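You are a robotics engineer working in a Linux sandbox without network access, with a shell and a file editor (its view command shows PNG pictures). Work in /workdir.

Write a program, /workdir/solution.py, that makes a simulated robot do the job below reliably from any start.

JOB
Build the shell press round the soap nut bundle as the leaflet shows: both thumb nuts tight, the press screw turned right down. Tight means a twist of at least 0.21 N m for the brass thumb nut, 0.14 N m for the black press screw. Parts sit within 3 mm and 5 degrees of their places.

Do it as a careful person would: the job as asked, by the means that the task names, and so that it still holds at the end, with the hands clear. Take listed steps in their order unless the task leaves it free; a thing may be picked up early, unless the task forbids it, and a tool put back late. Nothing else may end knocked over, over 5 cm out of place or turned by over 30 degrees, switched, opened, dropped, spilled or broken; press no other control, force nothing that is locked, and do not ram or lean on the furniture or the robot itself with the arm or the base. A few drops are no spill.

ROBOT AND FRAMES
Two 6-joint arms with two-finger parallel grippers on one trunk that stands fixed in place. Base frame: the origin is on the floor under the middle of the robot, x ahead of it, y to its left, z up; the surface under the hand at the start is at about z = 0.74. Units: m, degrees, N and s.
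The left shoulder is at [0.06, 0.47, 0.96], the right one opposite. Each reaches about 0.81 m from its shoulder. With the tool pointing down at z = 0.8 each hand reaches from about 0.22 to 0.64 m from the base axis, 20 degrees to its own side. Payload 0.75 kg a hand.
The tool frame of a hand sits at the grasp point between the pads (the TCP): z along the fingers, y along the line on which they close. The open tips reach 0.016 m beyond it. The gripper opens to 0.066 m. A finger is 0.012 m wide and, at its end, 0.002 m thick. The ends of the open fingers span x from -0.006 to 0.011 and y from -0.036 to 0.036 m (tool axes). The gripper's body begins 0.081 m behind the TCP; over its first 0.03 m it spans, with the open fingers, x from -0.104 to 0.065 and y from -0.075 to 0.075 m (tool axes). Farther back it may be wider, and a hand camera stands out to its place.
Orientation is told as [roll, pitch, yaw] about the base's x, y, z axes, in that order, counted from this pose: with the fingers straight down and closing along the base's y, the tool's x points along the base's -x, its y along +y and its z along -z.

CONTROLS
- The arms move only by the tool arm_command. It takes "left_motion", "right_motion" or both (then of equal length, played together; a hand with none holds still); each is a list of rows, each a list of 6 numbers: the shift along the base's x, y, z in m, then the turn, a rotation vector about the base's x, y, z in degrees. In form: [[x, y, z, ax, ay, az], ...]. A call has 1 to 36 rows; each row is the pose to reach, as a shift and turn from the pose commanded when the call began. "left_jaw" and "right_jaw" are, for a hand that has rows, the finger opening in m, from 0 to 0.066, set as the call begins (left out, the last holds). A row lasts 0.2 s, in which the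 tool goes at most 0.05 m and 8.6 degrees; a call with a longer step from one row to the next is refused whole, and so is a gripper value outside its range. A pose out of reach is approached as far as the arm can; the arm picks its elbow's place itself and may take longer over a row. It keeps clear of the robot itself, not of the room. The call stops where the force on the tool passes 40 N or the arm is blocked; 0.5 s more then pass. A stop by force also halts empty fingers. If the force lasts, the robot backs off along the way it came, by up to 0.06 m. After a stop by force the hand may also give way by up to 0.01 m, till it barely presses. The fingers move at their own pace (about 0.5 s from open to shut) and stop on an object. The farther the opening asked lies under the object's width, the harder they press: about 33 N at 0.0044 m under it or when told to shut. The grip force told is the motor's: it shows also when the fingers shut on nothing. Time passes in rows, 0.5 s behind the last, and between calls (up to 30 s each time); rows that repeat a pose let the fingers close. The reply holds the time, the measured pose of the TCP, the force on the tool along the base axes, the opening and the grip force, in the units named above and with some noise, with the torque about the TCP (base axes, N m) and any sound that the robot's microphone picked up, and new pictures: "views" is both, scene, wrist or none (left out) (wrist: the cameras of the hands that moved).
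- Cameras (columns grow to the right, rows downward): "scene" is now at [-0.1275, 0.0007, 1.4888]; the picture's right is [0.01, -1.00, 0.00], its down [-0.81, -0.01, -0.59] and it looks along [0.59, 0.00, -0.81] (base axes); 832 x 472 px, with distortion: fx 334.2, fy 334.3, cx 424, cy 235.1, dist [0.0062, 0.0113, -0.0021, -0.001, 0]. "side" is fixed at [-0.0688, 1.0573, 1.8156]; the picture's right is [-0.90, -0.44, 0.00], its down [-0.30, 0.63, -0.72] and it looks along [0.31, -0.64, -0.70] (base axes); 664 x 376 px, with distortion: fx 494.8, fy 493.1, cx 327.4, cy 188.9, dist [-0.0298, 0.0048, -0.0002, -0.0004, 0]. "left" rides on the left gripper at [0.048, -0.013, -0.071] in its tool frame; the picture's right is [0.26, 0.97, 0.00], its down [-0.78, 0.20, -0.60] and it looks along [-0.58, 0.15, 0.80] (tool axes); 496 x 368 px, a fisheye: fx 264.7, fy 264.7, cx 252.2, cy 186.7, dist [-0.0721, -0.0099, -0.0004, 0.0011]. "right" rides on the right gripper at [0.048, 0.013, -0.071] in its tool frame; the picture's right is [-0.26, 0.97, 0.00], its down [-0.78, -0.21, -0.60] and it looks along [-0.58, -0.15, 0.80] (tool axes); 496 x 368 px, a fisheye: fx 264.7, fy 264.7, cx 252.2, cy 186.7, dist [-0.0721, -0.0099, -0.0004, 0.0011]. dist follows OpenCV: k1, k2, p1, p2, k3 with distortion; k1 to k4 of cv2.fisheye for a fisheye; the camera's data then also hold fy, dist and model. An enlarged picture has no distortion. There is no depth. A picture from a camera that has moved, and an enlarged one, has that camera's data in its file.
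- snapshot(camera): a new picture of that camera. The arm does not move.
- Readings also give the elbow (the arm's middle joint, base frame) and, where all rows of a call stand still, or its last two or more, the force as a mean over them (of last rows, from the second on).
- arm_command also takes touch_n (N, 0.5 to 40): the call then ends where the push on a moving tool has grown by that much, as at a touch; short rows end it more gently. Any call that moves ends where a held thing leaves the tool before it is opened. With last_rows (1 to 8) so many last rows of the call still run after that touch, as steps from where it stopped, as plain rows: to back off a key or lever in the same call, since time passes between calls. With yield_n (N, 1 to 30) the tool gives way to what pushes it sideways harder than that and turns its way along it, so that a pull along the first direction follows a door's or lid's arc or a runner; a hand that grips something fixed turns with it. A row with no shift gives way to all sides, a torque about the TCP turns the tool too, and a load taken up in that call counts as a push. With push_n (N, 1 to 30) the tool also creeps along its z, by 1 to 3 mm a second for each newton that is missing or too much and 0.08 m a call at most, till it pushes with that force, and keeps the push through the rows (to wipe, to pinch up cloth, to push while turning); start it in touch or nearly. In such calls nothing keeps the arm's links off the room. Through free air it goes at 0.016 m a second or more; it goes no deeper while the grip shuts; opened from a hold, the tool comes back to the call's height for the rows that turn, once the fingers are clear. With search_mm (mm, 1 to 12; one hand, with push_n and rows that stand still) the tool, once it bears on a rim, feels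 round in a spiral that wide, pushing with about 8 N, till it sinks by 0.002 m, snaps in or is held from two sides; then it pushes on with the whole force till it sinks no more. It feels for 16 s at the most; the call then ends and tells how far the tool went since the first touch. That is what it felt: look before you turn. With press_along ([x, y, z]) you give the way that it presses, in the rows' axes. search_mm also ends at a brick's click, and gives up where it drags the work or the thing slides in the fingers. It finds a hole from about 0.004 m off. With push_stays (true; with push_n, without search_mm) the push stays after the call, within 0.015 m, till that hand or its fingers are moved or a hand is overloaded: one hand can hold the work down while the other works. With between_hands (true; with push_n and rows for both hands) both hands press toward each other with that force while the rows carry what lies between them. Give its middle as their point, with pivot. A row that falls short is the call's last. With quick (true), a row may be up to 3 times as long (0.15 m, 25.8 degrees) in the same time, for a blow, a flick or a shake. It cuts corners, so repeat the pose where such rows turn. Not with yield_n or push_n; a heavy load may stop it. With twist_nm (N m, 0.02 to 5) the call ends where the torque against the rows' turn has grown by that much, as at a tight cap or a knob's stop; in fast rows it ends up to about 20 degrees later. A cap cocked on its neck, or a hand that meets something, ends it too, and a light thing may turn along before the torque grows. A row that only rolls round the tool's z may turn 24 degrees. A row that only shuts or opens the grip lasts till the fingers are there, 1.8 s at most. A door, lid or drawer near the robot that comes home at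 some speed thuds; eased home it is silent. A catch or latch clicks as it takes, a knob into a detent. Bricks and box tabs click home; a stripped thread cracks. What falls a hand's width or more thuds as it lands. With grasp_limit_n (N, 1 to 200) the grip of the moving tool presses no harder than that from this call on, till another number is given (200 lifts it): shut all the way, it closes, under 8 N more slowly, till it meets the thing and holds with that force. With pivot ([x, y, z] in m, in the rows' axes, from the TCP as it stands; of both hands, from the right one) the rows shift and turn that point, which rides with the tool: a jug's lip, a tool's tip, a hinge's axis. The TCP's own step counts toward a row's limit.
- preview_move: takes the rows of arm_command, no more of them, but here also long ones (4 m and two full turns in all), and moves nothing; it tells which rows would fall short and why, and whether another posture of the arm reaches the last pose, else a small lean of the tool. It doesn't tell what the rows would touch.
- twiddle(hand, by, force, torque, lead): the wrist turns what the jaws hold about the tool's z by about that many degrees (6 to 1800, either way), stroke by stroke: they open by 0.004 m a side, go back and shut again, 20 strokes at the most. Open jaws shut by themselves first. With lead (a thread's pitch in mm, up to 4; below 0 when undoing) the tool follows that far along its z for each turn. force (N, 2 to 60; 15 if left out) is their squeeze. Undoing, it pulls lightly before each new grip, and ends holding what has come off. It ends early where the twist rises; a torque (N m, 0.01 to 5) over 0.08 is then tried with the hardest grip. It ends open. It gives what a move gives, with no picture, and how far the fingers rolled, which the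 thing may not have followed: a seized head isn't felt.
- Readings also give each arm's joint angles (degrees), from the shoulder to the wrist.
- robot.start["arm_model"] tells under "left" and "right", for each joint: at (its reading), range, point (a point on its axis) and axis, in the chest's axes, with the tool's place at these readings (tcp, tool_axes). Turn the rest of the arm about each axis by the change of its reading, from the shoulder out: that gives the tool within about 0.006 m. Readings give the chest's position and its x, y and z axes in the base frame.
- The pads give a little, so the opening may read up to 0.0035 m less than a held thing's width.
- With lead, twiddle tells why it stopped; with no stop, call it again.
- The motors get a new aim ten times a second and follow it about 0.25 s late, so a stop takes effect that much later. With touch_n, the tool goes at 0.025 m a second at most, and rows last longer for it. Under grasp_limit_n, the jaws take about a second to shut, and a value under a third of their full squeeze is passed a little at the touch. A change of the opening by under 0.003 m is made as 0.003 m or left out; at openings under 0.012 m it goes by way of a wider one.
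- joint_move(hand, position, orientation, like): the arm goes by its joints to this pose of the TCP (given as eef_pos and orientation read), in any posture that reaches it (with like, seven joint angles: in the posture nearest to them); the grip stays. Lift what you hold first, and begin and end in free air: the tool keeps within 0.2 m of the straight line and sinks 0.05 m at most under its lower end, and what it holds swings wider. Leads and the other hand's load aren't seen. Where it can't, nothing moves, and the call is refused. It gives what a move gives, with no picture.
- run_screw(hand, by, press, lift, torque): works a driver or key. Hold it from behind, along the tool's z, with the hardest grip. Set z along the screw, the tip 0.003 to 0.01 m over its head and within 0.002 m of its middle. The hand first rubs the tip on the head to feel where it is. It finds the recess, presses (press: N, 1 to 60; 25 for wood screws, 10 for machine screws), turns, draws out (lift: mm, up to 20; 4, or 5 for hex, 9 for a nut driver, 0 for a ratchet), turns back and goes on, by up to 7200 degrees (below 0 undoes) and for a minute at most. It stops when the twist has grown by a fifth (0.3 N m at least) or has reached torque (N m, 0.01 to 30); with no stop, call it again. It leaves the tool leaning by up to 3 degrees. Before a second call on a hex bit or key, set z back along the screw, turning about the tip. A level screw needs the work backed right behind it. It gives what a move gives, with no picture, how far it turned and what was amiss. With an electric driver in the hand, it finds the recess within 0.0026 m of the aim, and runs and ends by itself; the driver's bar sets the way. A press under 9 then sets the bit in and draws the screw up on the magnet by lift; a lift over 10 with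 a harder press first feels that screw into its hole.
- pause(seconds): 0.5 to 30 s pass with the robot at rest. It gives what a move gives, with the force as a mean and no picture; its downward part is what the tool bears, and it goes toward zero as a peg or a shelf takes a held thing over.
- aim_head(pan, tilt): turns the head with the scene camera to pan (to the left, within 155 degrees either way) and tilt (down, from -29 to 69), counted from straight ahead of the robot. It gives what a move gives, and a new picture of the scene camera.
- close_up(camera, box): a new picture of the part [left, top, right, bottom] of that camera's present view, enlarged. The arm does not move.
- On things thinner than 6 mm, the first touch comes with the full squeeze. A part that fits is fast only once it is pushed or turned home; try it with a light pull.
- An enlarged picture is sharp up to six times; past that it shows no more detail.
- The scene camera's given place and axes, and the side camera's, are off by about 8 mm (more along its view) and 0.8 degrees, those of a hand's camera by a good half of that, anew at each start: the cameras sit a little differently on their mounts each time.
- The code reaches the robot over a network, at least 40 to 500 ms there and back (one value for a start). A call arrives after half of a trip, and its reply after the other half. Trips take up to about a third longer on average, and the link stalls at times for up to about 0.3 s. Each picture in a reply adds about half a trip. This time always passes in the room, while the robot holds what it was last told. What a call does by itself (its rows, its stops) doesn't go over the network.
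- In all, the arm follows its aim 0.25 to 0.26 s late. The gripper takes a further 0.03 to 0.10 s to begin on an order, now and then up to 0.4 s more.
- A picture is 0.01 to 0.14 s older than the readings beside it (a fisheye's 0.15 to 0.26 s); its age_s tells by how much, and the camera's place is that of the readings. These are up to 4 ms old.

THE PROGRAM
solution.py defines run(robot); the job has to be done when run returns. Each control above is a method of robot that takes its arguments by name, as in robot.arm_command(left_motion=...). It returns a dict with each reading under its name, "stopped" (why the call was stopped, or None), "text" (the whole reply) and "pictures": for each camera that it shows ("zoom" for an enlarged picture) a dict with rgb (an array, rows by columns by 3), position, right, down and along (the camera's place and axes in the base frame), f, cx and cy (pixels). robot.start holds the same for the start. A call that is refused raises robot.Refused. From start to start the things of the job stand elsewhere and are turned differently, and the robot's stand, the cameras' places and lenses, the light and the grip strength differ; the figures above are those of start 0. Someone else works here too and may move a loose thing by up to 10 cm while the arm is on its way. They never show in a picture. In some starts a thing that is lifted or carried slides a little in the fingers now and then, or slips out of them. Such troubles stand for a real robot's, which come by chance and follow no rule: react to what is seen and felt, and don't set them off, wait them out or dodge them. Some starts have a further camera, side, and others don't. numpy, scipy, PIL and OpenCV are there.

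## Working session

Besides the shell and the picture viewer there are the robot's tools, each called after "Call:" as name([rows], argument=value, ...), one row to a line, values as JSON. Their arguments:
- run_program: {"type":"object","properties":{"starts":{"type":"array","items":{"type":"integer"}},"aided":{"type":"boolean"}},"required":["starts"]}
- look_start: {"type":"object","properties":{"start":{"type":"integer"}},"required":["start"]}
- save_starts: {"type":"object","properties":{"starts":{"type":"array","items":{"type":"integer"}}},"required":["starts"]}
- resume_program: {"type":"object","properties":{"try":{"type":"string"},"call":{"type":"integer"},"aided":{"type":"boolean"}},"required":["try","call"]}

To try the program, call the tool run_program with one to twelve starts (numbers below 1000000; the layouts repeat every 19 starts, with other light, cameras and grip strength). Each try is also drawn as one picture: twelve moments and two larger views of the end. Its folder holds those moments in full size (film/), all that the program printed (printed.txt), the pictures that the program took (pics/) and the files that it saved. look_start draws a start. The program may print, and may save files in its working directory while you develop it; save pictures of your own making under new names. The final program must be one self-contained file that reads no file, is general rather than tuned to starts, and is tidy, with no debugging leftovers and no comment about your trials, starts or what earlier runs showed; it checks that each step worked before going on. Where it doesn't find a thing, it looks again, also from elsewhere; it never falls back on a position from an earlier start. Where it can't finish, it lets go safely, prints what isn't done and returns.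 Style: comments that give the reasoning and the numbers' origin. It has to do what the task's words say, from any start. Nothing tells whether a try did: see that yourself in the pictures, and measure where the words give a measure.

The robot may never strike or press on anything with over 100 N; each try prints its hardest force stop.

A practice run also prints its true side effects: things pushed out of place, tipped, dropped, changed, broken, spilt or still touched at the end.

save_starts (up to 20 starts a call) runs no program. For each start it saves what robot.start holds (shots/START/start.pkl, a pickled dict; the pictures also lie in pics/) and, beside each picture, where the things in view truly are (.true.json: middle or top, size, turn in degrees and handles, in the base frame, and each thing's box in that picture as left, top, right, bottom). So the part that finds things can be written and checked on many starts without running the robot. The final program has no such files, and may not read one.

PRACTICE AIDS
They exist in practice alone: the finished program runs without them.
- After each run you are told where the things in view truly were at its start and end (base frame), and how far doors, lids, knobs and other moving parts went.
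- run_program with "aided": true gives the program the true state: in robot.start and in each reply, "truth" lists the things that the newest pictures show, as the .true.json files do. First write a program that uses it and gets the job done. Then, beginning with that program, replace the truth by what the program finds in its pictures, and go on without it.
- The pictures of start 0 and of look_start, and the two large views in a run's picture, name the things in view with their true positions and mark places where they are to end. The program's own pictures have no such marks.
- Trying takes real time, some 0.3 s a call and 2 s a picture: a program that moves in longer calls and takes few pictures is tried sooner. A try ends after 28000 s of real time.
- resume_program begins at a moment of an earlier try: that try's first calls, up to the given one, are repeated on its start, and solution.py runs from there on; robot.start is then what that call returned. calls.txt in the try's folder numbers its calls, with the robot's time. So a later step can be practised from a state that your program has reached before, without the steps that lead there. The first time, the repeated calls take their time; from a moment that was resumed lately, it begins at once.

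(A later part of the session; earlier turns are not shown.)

```bash
cd /workdir; d=$(ls -d runs/* | tail -1); ls $d $d/pics; cut -c1-260 $d/printed.txt
```

```text
runs/003_start0:
calls.txt
film
film.png
log.pkl
pics
printed.txt
solution.py

runs/003_start0/pics:
000_left.json
000_left.png
000_right.json
000_right.png
000_scene.json
000_scene.png
000_side.json
000_side.png
002_scene.json
002_scene.png
003_zoom.json
003_zoom.png
008_right.json
008_right.png
012_right.json
012_right.png
017_right.json
017_right.png
022_right.json
022_right.png
027_right.json
027_right.png
032_right.json
032_right.png
037_right.json
037_right.png
042_right.json
042_right.png
104_right.json
104_right.png
107_right.json
107_right.png
109_right.json
109_right.png
111_right.json
111_right.png
113_zoom.json
113_zoom.png
/workdir/runs/003_start0 True
1  t 2.5 [0.2493, -0.4993, 1.0544] [0.9, 0.3, -0.1] F [1.6, 0.0, 0.7] T [-0.01, -0.11, -0.03] o 0.0661 0.0 q [-9.7, -31.7, 0.0, 120.2, 0.8, 92.0, -9.6] 
4 go t 7.4 [0.3989, -0.1532, 0.9647] [-0.3, -0.1, 20.0] F [-3.5, -3.1, -0.6] T [0.12, -0.01, 0.0] o 0.0661 0.0 q [43.2, 22.2, 0.0, 77.6, -0.3, 80.3, 23.2] 
5   2 t 8.4 [0.4023, -0.1501, 0.9713] [-0.3, -0.2, 19.9] F [-5.1, -3.4, -1.1] T [0.13, -0.09, -0.03] o 0.0661 0.1 q [43.2, 22.8, 0.0, 75.3, -0.4, 81.9, 23.3] 
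6   3 t 9.5 [0.4018, -0.1493, 0.9706] [-0.1, -0.2, 19.9] F [1.8, 1.2, 1.5] T [-0.09, 0.02, 0.05] o 0.0661 0.1 q [43.2, 22.9, 0.0, 75.4, -0.1, 81.7, 23.3] 
8 go t 11.8 [0.4188, -0.1194, 0.9407] [0.4, -18.3, 39.8] F [4.8, 3.2, -0.6] T [-0.05, -0.01, -0.02] o 0.0661 0.1 q [44.8, 19.0, 0.0, 89.2, -1.5, 53.5, 5.6] 
9   2 t 12.9 [0.42, -0.1194, 0.9486] [-0.2, -19.9, 40.3] F [5.3, 3.9, -0.1] T [-0.03, 0.12, -0.02] o 0.0661 0.0 q [45.0, 17.8, 0.0, 89.8, -2.3, 52.6, 5.8] 
10   3 t 14.0 [0.4192, -0.1191, 0.9502] [0.1, -20.3, 40.1] F [3.7, 4.6, -0.7] T [-0.1, 0.03, 0.02] o 0.0661 0.1 q [45.0, 17.6, 0.0, 90.0, -2.0, 52.3, 5.8] 
12 go t 16.2 [0.4209, -0.1012, 0.9306] [0.2, -45.0, 45.2] F [3.0, 4.0, -1.0] T [-0.03, 0.0, 0.03] o 0.0661 0.0 q [45.7, 13.0, 0.0, 110.8, -1.1, 11.3, 1.4] 
13   2 t 17.4 [0.4198, -0.1, 0.9309] [0.2, -45.2, 44.4] F [3.0, 2.6, -2.0] T [-0.02, 0.04, -0.01] o 0.0661 0.1 q [46.2, 13.0, 0.0, 110.9, -5.5, 11.0, 6.6] 
14   3 t 18.5 [0.4197, -0.1002, 0.9308] [-0.1, -45.2, 44.8] F [1.9, 1.6, -2.1] T [0.08, 0.02, -0.02] o 0.0661 0.0 q [46.2, 13.0, 0.0, 110.9, -5.6, 11.0, 6.5] 
16 go t 21.1 [0.4466, -0.2201, 0.8772] [0.4, -0.9, 30.5] F [-3.9, -2.5, 0.1] T [0.09, 0.0, 0.0] o 0.0661 0.1 q [32.7, 26.0, 0.0, 88.9, 0.4, 64.2, 2.0] 
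17   2 t 22.2 [0.4503, -0.2202, 0.8692] [-0.2, 0.1, 30.0] F [-3.9, -2.9, 0.2] T [0.09, -0.06, 0.0] o 0.0661 0.0 q [32.7, 27.8, 0.0, 87.6, -0.2, 64.7, 2.7] 
18   3 t 23.3 [0.4501, -0.2186, 0.8698] [0.1, 0.1, 30.2] F [-5.2, -2.9, -0.6] T [0.01, -0.13, 0.02] o 0.0661 0.1 q [32.7, 27.9, 0.0, 87.3, 0.2, 64.9, 2.4] 
20 go t 26.4 [0.4499, -0.219, 0.8712] [0.8, -0.4, 89.8] F [1.1, 0.3, 0.3] T [-0.09, 0.04, 0.03] o 0.0661 0.1 q [32.5, 28.0, 0.0, 86.9, 0.8, 65.7, -57.7] 
21   2 t 27.5 [0.4518, -0.2208, 0.8701] [0.2, 0.0, 89.9] F [3.0, 0.8, 0.5] T [-0.02, 0.13, -0.01] o 0.0661 0.1 q [32.4, 28.0, 0.0, 87.1, 0.1, 65.1, -57.5] 
22   3 t 28.6 [0.451, -0.2214, 0.8684] [0.2, 0.1, 89.9] F [2.7, 2.0, 0.4] T [-0.03, 0.1, 0.02] o 0.0661 0.1 q [32.4, 28.0, 0.0, 87.4, 0.0, 64.9, -57.5] 
24 go t 33.2 [0.4484, -0.221, 0.8719] [-2.0, -0.3, -29.9] F [-4.4, -2.9, -1.3] T [-0.01, -0.12, 0.03] o 0.0661 0.0 q [33.2, 28.2, 0.0, 86.4, -1.3, 67.1, 63.6] 
25   2 t 34.2 [0.4502, -0.2169, 0.8692] [-0.3, 0.1, -29.8] F [2.7, 1.8, 0.8] T [-0.04, 0.07, 0.04] o 0.0661 0.2 q [33.0, 28.3, 0.0, 86.8, 0.0, 65.3, 62.8] 
26   3 t 35.3 [0.4493, -0.2193, 0.8656] [-0.4, 0.2, -29.9] F [4.5, 2.9, -0.3] T [-0.02, 0.07, -0.01] o 0.0661 0.0 q [32.8, 28.3, 0.0, 87.6, 0.0, 64.6, 62.6] 
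28 go t 37.3 [0.4503, -0.2231, 0.8685] [17.2, -9.4, -32.0] F [3.7, 2.7, -1.8] T [-0.03, 0.03, -0.01] o 0.0661 0.1 q [32.7, 17.8, 0.0, 106.9, -1.4, 35.8, 64.3] 
29   2 t 38.4 [0.4497, -0.2208, 0.8687] [17.4, -9.8, -31.4] F [2.8, 3.5, -1.6] T [-0.09, 0.09, 0.0] o 0.0661 0.2 q [33.0, 17.8, 0.0, 107.0, -1.7, 35.4, 64.0] 
30   3 t 39.5 [0.4496, -0.2207, 0.8689] [17.4, -9.9, -31.3] F [2.2, 1.6, -2.7] T [0.0, -0.08, 0.03] o 0.0661 0.1 q [33.0, 17.7, 0.0, 107.0, -1.7, 35.4, 64.0] 
32 go t 42.6 [0.4477, -0.2178, 0.8727] [1.9, -19.1, 29.9] F [-1.5, -1.7, -2.6] T [0.02, -0.07, 0.0] o 0.0661 0.0 q [32.6, 17.6, 0.0, 106.1, 1.7, 37.2, 1.2] 
33   2 t 43.6 [0.4537, -0.2196, 0.8739] [0.4, -20.4, 30.3] F [2.8, 1.7, 0.0] T [-0.05, 0.11, -0.03] o 0.0661 0.0 q [32.6, 17.6, 0.0, 106.2, -0.7, 35.8, 2.7] 
34   3 t 44.7 [0.4516, -0.2202, 0.8711] [-0.1, -20.4, 29.8] F [2.3, 2.0, 0.8] T [0.05, 0.0, -0.03] o 0.0661 0.0 q [33.1, 17.6, 0.0, 106.9, -2.2, 35.2, 4.9] 
38 ax0 1 t 48.9 [0.4203, -0.1984, 0.9002] [0.2, 0.0, 35.2] F [-4.0, -2.9, -0.3] T [0.04, -0.09, 0.03] o 0.0661 0.2 q [36.9, 23.2, 0.0, 88.8, 0.2, 68.0, 1.7] 
39 ax0 1 t 50.0 [0.4204, -0.1983, 0.9002] [0.2, 0.0, 35.2] F [-3.4, -2.7, 0.4] T [0.07, -0.11, 0.0] o 0.0661 0.0 q [36.9, 23.2, 0.0, 88.7, 0.2, 68.0, 1.6] 
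40 ax0 1 t 51.0 [0.4219, -0.1987, 0.9002] [0.2, 0.0, 35.2] F [-3.9, -2.6, 0.3] T [0.05, -0.12, -0.02] o 0.0661 0.1 q [36.8, 23.4, 0.0, 88.4, 0.2, 68.3, 1.5] 
41 ax0 1 t 52.1 [0.423, -0.1989, 0.8999] [0.2, 0.0, 35.1] F [-4.7, -2.7, -0.1] T [0.03, -0.13, 0.0] o 0.0661 0.2 q [36.7, 23.6, 0.0, 88.2, 0.2, 68.3, 1.4] 
42 ax0 1 t 53.2 [0.424, -0.1985, 0.8997] [0.2, 0.0, 35.1] F [-4.3, -2.7, -0.1] T [0.06, -0.11, -0.01] o 0.0661 0.1 q [36.6, 23.8, 0.0, 87.9, 0.2, 68.3, 1.4] 
43 ax0 1 t 54.3 [0.4249, -0.1981, 0.8993] [0.2, 0.0, 35.1] F [-4.5, -3.4, -0.3] T [0.03, -0.08, 0.0] o 0.0661 0.1 q [36.6, 24.0, 0.0, 87.7, 0.2, 68.4, 1.3] 
44 ax0 1 t 55.4 [0.4259, -0.198, 0.9002] [0.2, 0.0, 35.1] F [-5.2, -1.8, -0.8] T [0.06, -0.1, 0.05] o 0.0661 0.1 q [36.5, 24.1, 0.0, 87.3, 0.2, 68.6, 1.3] 
45 ax0 1 t 56.5 [0.4269, -0.1977, 0.8999] [0.2, 0.0, 35.1] F [-4.6, -3.3, -0.7] T [0.01, -0.11, 0.03] o 0.0661 0.1 q [36.5, 24.3, 0.0, 87.1, 0.2, 68.7, 1.2] 
46 ax0 -1 t 57.5 [0.4271, -0.1977, 0.8999] [0.2, 0.0, 35.1] F [-1.4, -1.2, 0.5] T [0.03, -0.1, -0.02] o 0.0661 0.1 q [36.5, 24.3, 0.0, 87.1, 0.2, 68.7, 1.2] 
47 ax0 -1 t 58.6 [0.4271, -0.1977, 0.8999] [0.2, 0.0, 35.1] F [-1.1, -1.2, -0.5] T [0.05, -0.08, -0.01] o 0.0661 0.1 q [36.5, 24.3, 0.0, 87.0, 0.2, 68.7, 1.2] 
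48 ax0 -1 t 59.7 [0.4271, -0.1978, 0.8998] [0.2, 0.0, 35.1] F [1.2, 0.1, 0.6] T [-0.03, 0.01, 0.0] o 0.0661 0.0 q [36.5, 24.3, 0.0, 87.1, 0.2, 68.7, 1.2] 
49 ax0 -1 t 60.8 [0.4266, -0.198, 0.8991] [0.2, 0.2, 35.1] F [1.7, 1.5, 1.5] T [-0.1, 0.04, 0.03] o 0.0661 0.2 q [36.5, 24.3, 0.0, 87.2, 0.2, 68.7, 1.2] 
50 ax0 -1 t 61.9 [0.4256, -0.1987, 0.8975] [0.2, 0.3, 35.1] F [3.7, 2.5, 0.5] T [-0.09, 0.07, 0.0] o 0.0661 0.0 q [36.5, 24.3, 0.0, 87.5, 0.2, 68.5, 1.2] 
51 ax0 -1 t 63.0 [0.4244, -0.1995, 0.8963] [0.2, 0.5, 35.1] F [3.7, 3.3, 0.4] T [-0.1, 0.09, 0.04] o 0.0661 0.1 q [36.5, 24.3, 0.0, 87.8, 0.2, 68.5, 1.2] 
52 ax0 -1 t 64.1 [0.4236, -0.2, 0.8953] [0.2, 0.6, 35.1] F [4.5, 3.4, 0.0] T [-0.09, 0.06, 0.01] o 0.0661 0.1 q [36.5, 24.3, 0.0, 88.0, 0.2, 68.4, 1.3] 
53 ax0 -1 t 65.2 [0.4224, -0.2004, 0.8934] [0.2, 0.8, 35.1] F [5.0, 3.3, -0.4] T [-0.09, 0.07, 0.02] o 0.0661 0.0 q [36.5, 24.3, 0.0, 88.4, 0.2, 68.2, 1.3] 
54 ax1 1 t 66.2 [0.4214, -0.1992, 0.8935] [0.2, 0.8, 35.1] F [1.9, 2.7, -0.8] T [0.01, -0.03, 0.03] o 0.0661 0.0 q [36.7, 24.3, 0.0, 88.4, 0.3, 68.1, 1.5] 
55 ax1 1 t 67.3 [0.4209, -0.1987, 0.8937] [0.2, 0.8, 35.1] F [1.5, 1.1, -0.1] T [-0.07, 0.02, 0.0] o 0.0661 0.0 q [36.8, 24.2, 0.0, 88.4, 0.3, 68.1, 1.6] 
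56 ax1 1 t 68.4 [0.4209, -0.1985, 0.8938] [0.2, 0.8, 35.1] F [-1.4, -1.2, -1.2] T [0.03, -0.04, -0.01] o 0.0661 0.0 q [36.8, 24.2, 0.0, 88.4, 0.3, 68.1, 1.6] 
57 ax1 1 t 69.5 [0.4198, -0.1972, 0.8941] [0.2, 0.7, 35.1] F [-0.7, -0.9, -1.8] T [0.04, -0.04, 0.01] o 0.0661 0.1 q [37.1, 24.2, 0.0, 88.4, 0.3, 68.2, 1.8] 
58 ax1 1 t 70.6 [0.4199, -0.197, 0.8943] [0.2, 0.7, 35.1] F [-2.3, -1.1, -2.0] T [-0.02, -0.03, 0.02] o 0.0661 0.1 q [37.1, 24.2, 0.0, 88.4, 0.3, 68.2, 1.8] 
59 ax1 1 t 71.7 [0.4199, -0.1954, 0.895] [0.2, 0.5, 35.1] F [-2.2, -1.9, -1.7] T [0.04, -0.1, 0.02] o 0.0661 0.1 q [37.2, 24.2, 0.0, 88.2, 0.3, 68.2, 1.9] 
60 ax1 1 t 72.7 [0.4203, -0.1936, 0.8967] [0.2, 0.4, 35.2] F [-2.8, -2.4, -0.7] T [0.08, -0.07, 0.07] o 0.0661 0.0 q [37.4, 24.2, 0.0, 87.8, 0.3, 68.4, 2.1] 
61 ax1 1 t 73.8 [0.4207, -0.1928, 0.8979] [0.2, 0.2, 35.1] F [-2.7, -2.5, -0.4] T [0.03, -0.11, 0.03] o 0.0661 0.0 q [37.4, 24.2, 0.0, 87.6, 0.3, 68.4, 2.1] 
62 ax1 -1 t 74.9 [0.4208, -0.1927, 0.898] [0.2, 0.2, 35.1] F [-3.4, -2.8, -0.1] T [0.04, -0.07, -0.01] o 0.0661 0.2 q [37.4, 24.2, 0.0, 87.6, 0.3, 68.4, 2.2] 
63 ax1 -1 t 76.0 [0.4208, -0.1926, 0.8981] [0.2, 0.2, 35.1] F [-2.0, -1.1, -0.4] T [0.0, -0.05, 0.0] o 0.0661 0.1 q [37.4, 24.2, 0.0, 87.5, 0.3, 68.4, 2.2] 
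64 ax1 -1 t 77.0 [0.4208, -0.1926, 0.898] [0.2, 0.2, 35.1] F [2.2, 0.9, 0.9] T [-0.1, 0.03, 0.0] o 0.0661 0.1 q [37.4, 24.2, 0.0, 87.6, 0.3, 68.4, 2.2] 
65 ax1 -1 t 78.1 [0.4209, -0.193, 0.898] [0.2, 0.2, 35.2] F [0.7, 1.9, -0.4] T [-0.05, 0.04, -0.02] o 0.0661 0.0 q [37.4, 24.2, 0.0, 87.6, 0.3, 68.4, 2.1] 
66 ax1 -1 t 79.2 [0.4209, -0.1931, 0.8979] [0.2, 0.2, 35.2] F [0.9, 1.1, -0.4] T [-0.02, 0.0, 0.02] o 0.0661 0.1 q [37.4, 24.2, 0.0, 87.6, 0.3, 68.4, 2.1] 
67 ax1 -1 t 80.3 [0.4204, -0.1946, 0.8964] [0.2, 0.4, 35.2] F [3.5, 3.4, 0.4] T [-0.08, 0.09, 0.01] o 0.0661 0.1 q [37.3, 24.2, 0.0, 87.9, 0.3, 68.3, 2.0] 
68 ax1 -1 t 81.4 [0.4209, -0.1965, 0.8955] [0.2, 0.6, 35.2] F [2.5, 3.0, 0.3] T [-0.07, 0.07, -0.03] o 0.0661 0.1 q [37.1, 24.2, 0.0, 88.1, 0.3, 68.3, 1.7] 
69 ax1 -1 t 82.5 [0.4213, -0.1973, 0.895] [0.2, 0.6, 35.1] F [3.3, 3.3, 0.1] T [-0.09, 0.1, -0.01] o 0.0661 0.2 q [36.9, 24.2, 0.0, 88.3, 0.3, 68.2, 1.6] 
70 ax2 1 t 83.6 [0.4212, -0.1974, 0.895] [0.2, 0.6, 35.1] F [1.7, 1.5, -1.4] T [0.04, -0.04, 0.0] o 0.0661 0.1 q [36.9, 24.2, 0.0, 88.3, 0.3, 68.2, 1.6] 
71 ax2 1 t 84.7 [0.4212, -0.1975, 0.895] [0.2, 0.6, 35.1] F [3.5, 2.4, -2.1] T [0.05, -0.11, 0.02] o 0.0661 0.0 q [36.9, 24.2, 0.0, 88.3, 0.3, 68.2, 1.6] 
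72 ax2 1 t 85.8 [0.4204, -0.1982, 0.895] [0.2, 0.8, 35.1] F [2.1, 2.5, -1.1] T [0.06, -0.09, 0.03] o 0.0661 0.0 q [36.9, 24.1, 0.0, 88.3, 0.3, 68.4, 1.6] 
73 ax2 1 t 86.9 [0.4198, -0.1986, 0.8951] [0.2, 1.0, 35.1] F [3.3, 0.9, -1.6] T [0.04, -0.09, 0.0] o 0.0661 0.1 q [36.9, 24.1, 0.0, 88.3, 0.3, 68.6, 1.6] 
74 ax2 1 t 88.0 [0.4193, -0.199, 0.8954] [0.2, 1.2, 35.1] F [0.9, 1.0, -2.9] T [0.05, -0.1, 0.0] o 0.0661 0.2 q [36.9, 24.1, 0.0, 88.3, 0.3, 68.8, 1.6] 
75 ax2 1 t 89.1 [0.4191, -0.1992, 0.8957] [0.2, 1.2, 35.1] F [0.6, 0.3, -2.0] T [0.08, -0.1, 0.03] o 0.0661 0.0 q [36.9, 24.1, 0.0, 88.3, 0.3, 68.8, 1.6] 
76 ax2 1 t 90.2 [0.4186, -0.1996, 0.896] [0.2, 1.3, 35.1] F [0.3, -0.2, -3.1] T [0.05, -0.07, 0.01] o 0.0661 0.0 q [36.9, 24.1, 0.0, 88.3, 0.3, 69.1, 1.6] 
77 ax2 1 t 91.3 [0.4188, -0.1995, 0.8966] [0.2, 1.4, 35.1] F [0.6, 0.4, -3.4] T [0.05, -0.13, 0.02] o 0.0661 0.0 q [36.9, 24.0, 0.0, 88.2, 0.3, 69.3, 1.6] 
78 ax2 -1 t 92.4 [0.419, -0.1994, 0.8971] [0.2, 1.4, 35.1] F [1.1, 1.4, -1.2] T [-0.04, -0.02, 0.03] o 0.0661 0.1 q [36.9, 24.0, 0.0, 88.1, 0.3, 69.3, 1.6] 
79 ax2 -1 t 93.5 [0.4193, -0.1992, 0.8974] [0.2, 1.2, 35.1] F [2.1, 1.7, -1.2] T [-0.1, 0.08, 0.01] o 0.0661 0.1 q [36.9, 24.0, 0.0, 88.1, 0.3, 69.2, 1.6] 
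80 ax2 -1 t 94.5 [0.4195, -0.1991, 0.8976] [0.2, 1.2, 35.1] F [2.1, 1.9, -1.0] T [-0.08, 0.1, -0.04] o 0.0661 0.1 q [36.9, 24.0, 0.0, 88.1, 0.3, 69.2, 1.6] 
81 ax2 -1 t 95.6 [0.4203, -0.1982, 0.8978] [0.3, 0.8, 35.1] F [3.0, 2.0, -0.9] T [-0.06, 0.08, -0.01] o 0.0661 0.1 q [36.9, 23.9, 0.0, 88.1, 0.3, 68.8, 1.6] 
82 ax2 -1 t 96.7 [0.4204, -0.1982, 0.8974] [0.3, 0.7, 35.1] F [3.4, 2.1, 0.1] T [-0.06, 0.07, 0.0] o 0.0661 0.2 q [36.9, 23.9, 0.0, 88.2, 0.3, 68.7, 1.6] 
83 ax2 -1 t 97.8 [0.4205, -0.1984, 0.8973] [0.3, 0.7, 35.1] F [2.9, 3.0, -0.9] T [-0.05, 0.1, -0.02] o 0.0661 0.0 q [36.9, 23.9, 0.0, 88.3, 0.3, 68.5, 1.6] 
84 ax2 -1 t 98.8 [0.4207, -0.1983, 0.897] [0.3, 0.5, 35.1] F [3.1, 1.2, -1.2] T [-0.08, 0.09, 0.0] o 0.0661 0.0 q [36.9, 23.9, 0.0, 88.4, 0.3, 68.3, 1.6] 
85 ax2 -1 t 99.9 [0.421, -0.1981, 0.8969] [0.3, 0.4, 35.1] F [2.8, 3.3, 0.1] T [-0.09, 0.09, 0.0] o 0.0661 0.1 q [36.9, 23.9, 0.0, 88.4, 0.3, 68.2, 1.6] 
86  t 101.8 [0.4209, -0.1982, 0.8968] [0.3, 0.4, 35.1] F [2.1, 2.1, 0.5] T [-0.09, 0.09, 0.01] o 0.0661 0.0 q [36.9, 23.9, 0.0, 88.4, 0.3, 68.1, 1.6] 
88  t 104.4 [0.4207, -0.1988, 0.897] [0.2, 0.6, 35.1] F [-0.7, -0.1, -0.3] T [0.13, -0.05, -0.02] o 0.04 0.0 q [36.9, 23.8, 0.0, 88.4, 0.2, 68.4, 1.6] 
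90  t 107.0 [0.4206, -0.1987, 0.8971] [0.2, 0.6, 35.1] F [1.3, 0.7, 0.6] T [-0.08, 0.02, 0.0] o 0.0199 0.1 q [36.9, 23.8, 0.0, 88.4, 0.2, 68.4, 1.6] 
92  t 109.7 [0.4206, -0.1986, 0.8971] [0.3, 0.6, 35.1] F [0.7, 0.7, -1.0] T [-0.1, 0.0, 0.03] o 0.0 25.7 q [36.8, 23.8, 0.0, 88.5, 0.3, 68.3, 1.6] 
2.22 times; it has an f, cx and cy of its own {'position': array([ 0.3752, -0.2155,  0.9681]), 'right': array([-0.3471,  0.9378,  0.0022]), 'down': array([0.7591, 0.2796, 0.5878]), 'along': array([ 0.5506,  0.2058, -0.8091]), 'f': 587.0, 'cx': 254.1, 'cy': 278
95.72799134254456 [('arm_command', 2.09), ('aim_head', 1.76), ('close_up', 0.96), ('arm_command', 2.11), ('arm_command', 0.8), ('arm_command', 0.77), ('snapshot', 1.01), ('arm_command', 1.62), ('arm_command', 0.9), ('arm_command', 0.95), ('snapshot', 0.88), ('
```

```bash
cd /workdir; cat > mont.py <<'EOF'
import sys,cv2,numpy as np,glob
def mont(ims,cols,out='/workdir/tmp/m.png',w=None,labels=None):
    ims=[cv2.imread(i) if isinstance(i,str) else i for i in ims]
    if w: ims=[cv2.resize(i,(w,int(i.shape[0]*w/i.shape[1])),interpolation=cv2.INTER_AREA if w<i.shape[1] else cv2.INTER_CUBIC) for i in ims]
    H=max(i.shape[0] for i in ims); W=max(i.shape[1] for i in ims)
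    rows=(len(ims)+cols-1)//cols
    M=np.zeros((rows*H,cols*W,3),np.uint8)
    for k,i in enumerate(ims):
        y,x=k//cols*H,k%cols*W
        M[y:y+i.shape[0],x:x+i.shape[1]]=i
        if labels: cv2.putText(M,str(labels[k]),(x+3,y+14),0,.5,(0,255,255),1)
    cv2.imwrite(out,M)
if __name__=='__main__':
    fs=sys.argv[3:]
    mont(fs,int(sys.argv[1]),w=int(sys.argv[2]) or None,labels=[f.split('/')[-1][:-4] for f in fs])
EOF
python3 mont.py 3 0 runs/003_start0/pics/0[0-9][0-9]_right.png runs/003_start0/pics/1{07,11}_right.png runs/003_start0/pics/113_zoom.png
```

```text
(no output)
```

View /workdir/tmp/m.png

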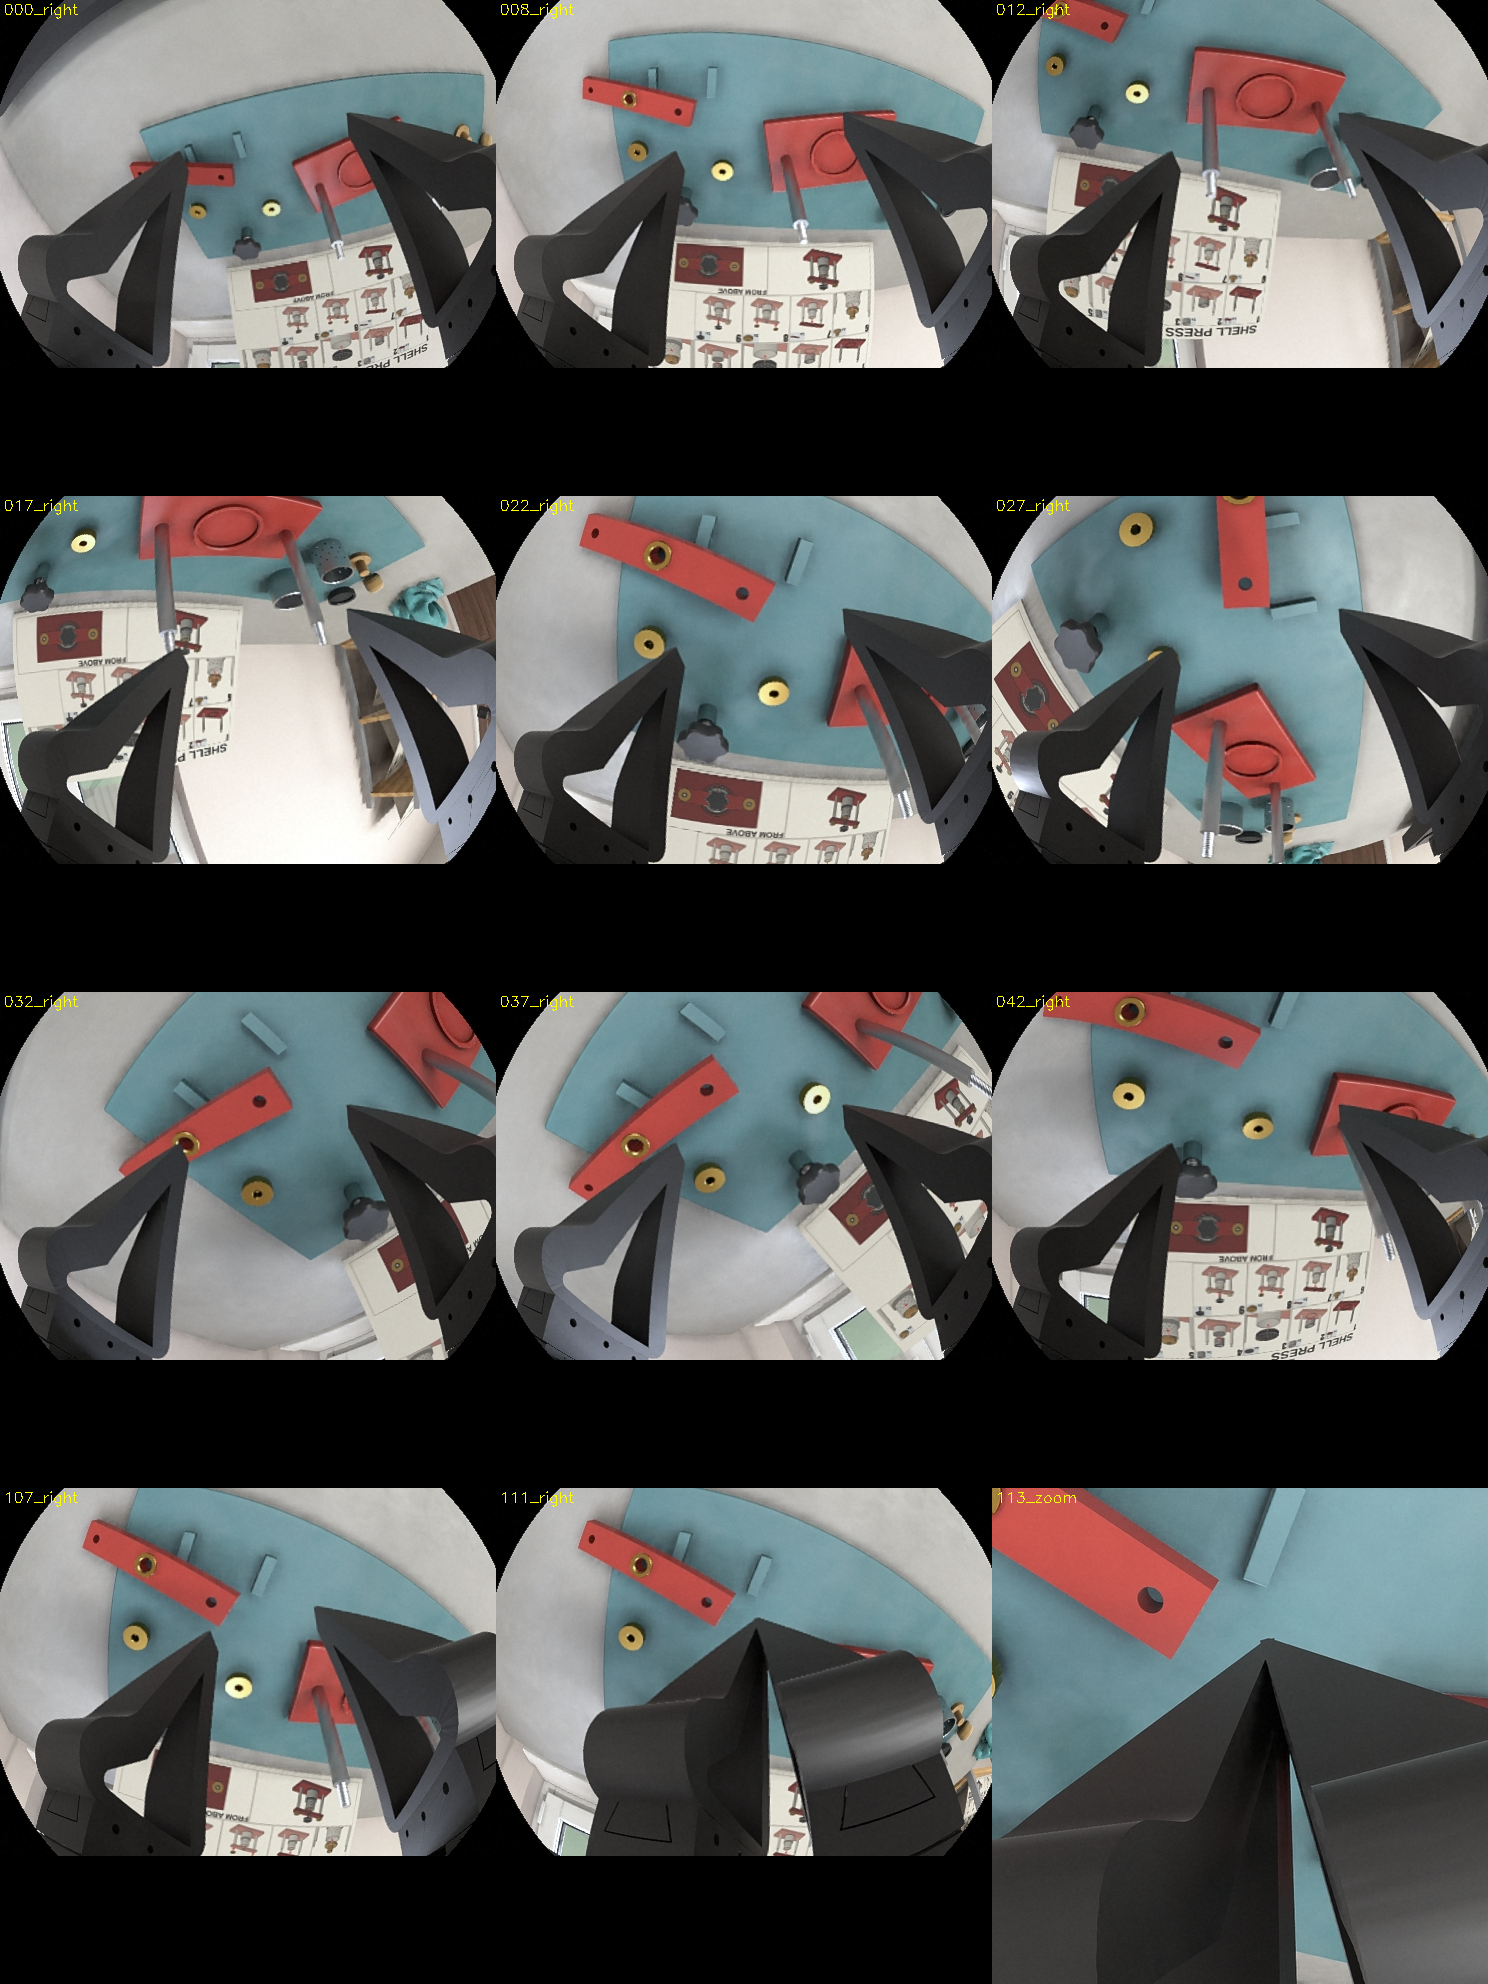

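```bash
cd /workdir
cat > src/geom.py <<'EOF'
import math

import cv2
import numpy as np
from scipy.ndimage import gaussian_filter1d
from scipy.spatial import ConvexHull
from scipy.spatial.transform import Rotation

MM = 0.001
DEG = math.pi / 180
UP = np.array([0.0, 0.0, 1.0])


# ----------------------------------------------------------------------------
# Poses are 4x4 matrices; lengths are metres and angles radians unless marked.
# ----------------------------------------------------------------------------

def unit(v):
    v = np.asarray(v, float)
    return v / (np.linalg.norm(v, axis=-1, keepdims=True) + 1e-12)


def rot(vector):
    return Rotation.from_rotvec(np.asarray(vector, float)).as_matrix()


def rotvec(matrix):
    return Rotation.from_matrix(matrix[:3, :3]).as_rotvec()


def pose(position=(0, 0, 0), axes=None):
    T = np.eye(4)
    T[:3, 3] = position
    if axes is not None:
        T[:3, :3] = axes
    return T


def inv(T):
    return pose(-T[:3, :3].T @ T[:3, 3], T[:3, :3].T)


def apply(T, points):
    return np.asarray(points, float) @ T[:3, :3].T + T[:3, 3]


def nudged(T, change):
    """T shifted by change[:3] and turned about its own origin by change[3:]."""
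    return pose(T[:3, 3] + change[:3], rot(change[3:6]) @ T[:3, :3])


def difference(T, reference):
    """The change that nudges reference onto T."""
    return np.r_[T[:3, 3] - reference[:3, 3], rotvec(T[:3, :3] @ reference[:3, :3].T)]


def shifted(T, shift):
    return pose(T[:3, 3] + shift, T[:3, :3])


def swing(a, b):
    """The smallest rotation that takes direction a to direction b."""
    a, b = unit(a), unit(b)
    axis = np.cross(a, b)
    return rot(unit(axis) * math.atan2(np.linalg.norm(axis), a @ b))


def angle_between(a, b):
    return math.acos(np.clip(unit(a) @ unit(b), -1, 1))


def heading(v):
    return math.atan2(v[1], v[0])


def wrap(angle):
    return (angle + math.pi) % (2 * math.pi) - math.pi


# ----------------------------------------------------------------------------
# Shapes: the edges that a camera sees of a thing, and the solids that hide them.
# ----------------------------------------------------------------------------

class Shape:
    """Built in millimetres, kept in metres."""

    STEP = 2.0  # mm between edge samples

    def __init__(self):
        self.edges = np.zeros((0, 13))  # point, tangent, both faces' normals, 1 if a crease
        self.cones = []                 # x, y, r0, z0, r1, z1: their outline depends on the eye
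        self.tubes = []                 # x, y, inner r, outer r, z0, z1
        self.hulls = []                 # half-spaces of convex solids
        self.extent = np.zeros((0, 3))

    def _add(self, points, tangents, first, second, crease):
        columns = [np.broadcast_to(c, points.shape) for c in (points * MM, tangents, first, second)]
        self.edges = np.vstack([self.edges, np.c_[np.hstack(columns), np.full(len(points), crease)]])

    def lathe(self, profile, at=(0, 0), skip=()):
        """A turned surface; the (r, z) profile runs with the material on its left."""
        profile = np.array(profile, float)
        along = unit(np.diff(profile, axis=0))
        normals = np.c_[along[:, 1], -along[:, 0]]
        for i in range(1, len(profile) - 1):
            if i in skip:
                continue
            r, z = profile[i]
            a = np.linspace(0, 2 * math.pi, max(24, int(2 * math.pi * r / self.STEP)), endpoint=False)
            out = np.c_[np.cos(a), np.sin(a), 0 * a]
            faces = [out * n[0] + UP * n[1] for n in normals[i - 1:i + 1]]
            crease = normals[i - 1] @ normals[i] < 0.5
            self._add(out * r + [*at, z], np.cross(UP, out), *faces, crease)
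        for (r0, z0), (r1, z1) in zip(profile, profile[1:]):
            if z1 - z0 > 1.5:
                self.cones.append(np.array([*at, r0, z0, r1, z1]) * MM)
        return self

    def tube(self, inner, outer, z0, z1, at=(0, 0)):
        self.tubes.append(np.array([*at, inner, outer, z0, z1]) * MM)
        corners = [[at[0] + x, at[1] + y, z] for x in (-outer, outer) for y in (-outer, outer) for z in (z0, z1)]
        self.extent = np.vstack([self.extent, np.array(corners) * MM])
        return self

    def hull(self, points):
        points = np.array(points, float) * MM
        self.hulls.append(np.unique(ConvexHull(points).equations.round(7), axis=0))
        self.extent = np.vstack([self.extent, points])
        return self

    def line(self, a, b, first, second, step=None, crease=True):
        a, b = np.array(a, float), np.array(b, float)
        n = max(2, int(np.linalg.norm(b - a) / (step or self.STEP)))
        self._add(a + np.outer((np.arange(n) + 0.5) / n, b - a), unit(b - a), unit(first), unit(second), crease)
        return self

    def box(self, low, high, step=None):
        bounds = np.array([low, high], float)
        axes = np.eye(3)
        for k in range(3):
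            i, j = (k + 1) % 3, (k + 2) % 3
            for s in (0, 1):
                for t in (0, 1):
                    corner = axes[i] * bounds[s, i] + axes[j] * bounds[t, j]
                    self.line(corner + axes[k] * low[k], corner + axes[k] * high[k],
                              axes[i] * (2 * s - 1), axes[j] * (2 * t - 1), step)
        return self.hull([[x, y, z] for x in bounds[:, 0] for y in bounds[:, 1] for z in bounds[:, 2]])

    def outline(self, eye):
        """Points, tangents and facing flags of all edges as seen from eye."""
        e = self.edges
        towards = eye - e[:, :3]
        first = np.einsum('ij,ij->i', towards, e[:, 6:9]) > 0
        second = np.einsum('ij,ij->i', towards, e[:, 9:12]) > 0
        points, tangents = [e[:, :3]], [e[:, 3:6]]
        facing = [np.where(e[:, 12] > 0, first | second, first ^ second)]
        for x, y, r0, z0, r1, z1 in self.cones:
            flat = eye[:2] - (x, y)
            cosine = (r0 + (r1 - r0) * (eye[2] - z0) / (z1 - z0)) / (np.linalg.norm(flat) + 1e-9)
            n = max(1, round((z1 - z0) / MM / self.STEP))
            for side in (-1, 1):
                a = heading(flat) + side * math.acos(np.clip(cosine, -1, 1))
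                low = np.array([x + r0 * math.cos(a), y + r0 * math.sin(a), z0])
                high = np.array([x + r1 * math.cos(a), y + r1 * math.sin(a), z1])
                points.append(low + np.outer((np.arange(n) + 0.5) / n, high - low))
                tangents.append(np.tile(unit(high - low), (n, 1)))
                facing.append(np.full(n, abs(cosine) < 1))
        return np.vstack(points), np.vstack(tangents), np.concatenate(facing)

    def hides(self, points, eye, grow):
        """Which of the points this shape, grown by so much, hides from eye."""
        ray = eye - points
        ray[np.abs(ray) < 1e-9] = 1e-9
        hidden = np.zeros(len(points), bool)
        for planes in self.hulls:
            slope = ray @ planes[:, :3].T + 1e-12
            t = (grow - planes[:, 3] - points @ planes[:, :3].T) / slope
            enter = np.where(slope < 0, t, 0).max(axis=1)
            leave = np.where(slope > 0, t, 1).min(axis=1)
            hidden |= np.maximum(enter, 0) < np.minimum(leave, 1)
        for x, y, inner, outer, z0, z1 in self.tubes:
            ta, tb = (z0 - grow - points[:, 2]) / ray[:, 2], (z1 + grow - points[:, 2]) / ray[:, 2]
            flat = points[:, :2] - (x, y)
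            speed = (ray[:, :2] ** 2).sum(axis=1)
            middle = -(flat * ray[:, :2]).sum(axis=1) / speed
            miss = (flat ** 2).sum(axis=1) - middle ** 2 * speed
            half = np.sqrt(np.maximum((outer + grow) ** 2 - miss, 0) / speed)
            enter = np.maximum(np.maximum(np.minimum(ta, tb), middle - half), 0)
            leave = np.minimum(np.minimum(np.maximum(ta, tb), middle + half), 1)
            bore = np.sqrt(np.maximum((inner - grow) ** 2 - miss, 0) / speed) if inner > max(grow, 0) else 0
            hidden |= (enter < leave) & ((enter < middle - bore) | (leave > middle + bore))
        return hidden


# ----------------------------------------------------------------------------
# Pictures
# ----------------------------------------------------------------------------

class Picture:
    def __init__(self, data):
        self.rgb = np.asarray(data['rgb'])
        axes = np.array([data['right'], data['down'], data['along']], float).T
        self.told = pose(data['position'], Rotation.from_matrix(axes).as_matrix())
        self.focal = np.array([data['f'], data.get('fy', data['f'])], float)
        self.centre = np.array([data['cx'], data['cy']], float)
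        self.model, self.dist = data.get('model'), data.get('dist')
        self.size = np.array(self.rgb.shape[1::-1])
        # The square root evens out the contrast of edges in light and in shade.
        self.tone = cv2.GaussianBlur(np.sqrt(self.rgb.astype(np.float32) * 255 + 400), (0, 0), 0.6)

    def project(self, points):
        """Pixels of points given in the camera's axes."""
        flat = points[..., :2] / np.maximum(points[..., 2:], 1e-4)
        r2 = (flat ** 2).sum(axis=-1, keepdims=True)
        if self.model == 'fisheye':
            r = np.sqrt(r2) + 1e-9
            a = np.arctan(r)
            flat = flat / r * a * (1 + sum(k * a ** (2 * i + 2) for i, k in enumerate(self.dist)))
        elif self.model:
            k1, k2, p1, p2, k3 = self.dist
            tangential = np.array([p2, p1])
            flat = flat * (1 + r2 * (k1 + r2 * (k2 + r2 * k3)) + 2 * (flat @ tangential)[..., None]) + r2 * tangential
        return flat * self.focal + self.centre

    def shows(self, points, margin=3):
        pixels = self.project(points)
        ahead = unit(points)[..., 2] > 0.52  # the fisheye's image circle ends 60 degrees off its axis
        return ahead & (pixels > margin).all(axis=-1) & (pixels < self.size - 1 - margin).all(axis=-1)

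    def sample(self, pixels, image=None):
        grid = np.ascontiguousarray(pixels, np.float32)
        return cv2.remap(self.tone if image is None else image, grid, None, cv2.INTER_LINEAR,
                         borderMode=cv2.BORDER_REPLICATE)
EOF
cat > devlib.py <<'EOF'
import sys,pickle,json,glob,numpy as np,cv2
sys.path.insert(0,'/workdir')
from mont import mont
np.set_printoptions(precision=2,suppress=True,linewidth=170)
def loadpic(f):
    f=f.replace('.png','').replace('.json','')
    d=json.load(open(f+'.json')); d['rgb']=cv2.imread(f+'.png')[...,::-1].copy(); return d
EOF
python3 - <<'EOF'
import sys; sys.path.insert(0,'/workdir')
from devlib import *
import cv2
im=cv2.imread('/workdir/runs/002_start0/pics/010_zoom.png')
im2=cv2.imread('/workdir/runs/002_start0/pics/009_zoom.png')
a=cv2.resize(im[20:140,490:610],None,fx=4,fy=4,interpolation=cv2.INTER_CUBIC)
b=cv2.resize(im2[90:210,165:325],None,fx=4,fy=4,interpolation=cv2.INTER_CUBIC)
c=cv2.resize(im2[50:170,520:680],None,fx=4,fy=4,interpolation=cv2.INTER_CUBIC)
fs=[cv2.imread(f'/workdir/shots/{s}/pics/000_right.png')[90:200,150:400] for s in range(8)]
mont([a,b,c]+[np.vstack([cv2.resize(f,None,fx=2,fy=2) for f in fs[i*2:i*2+2]]) for i in range(3)],3)
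EOF
```

```text
(no output)
```

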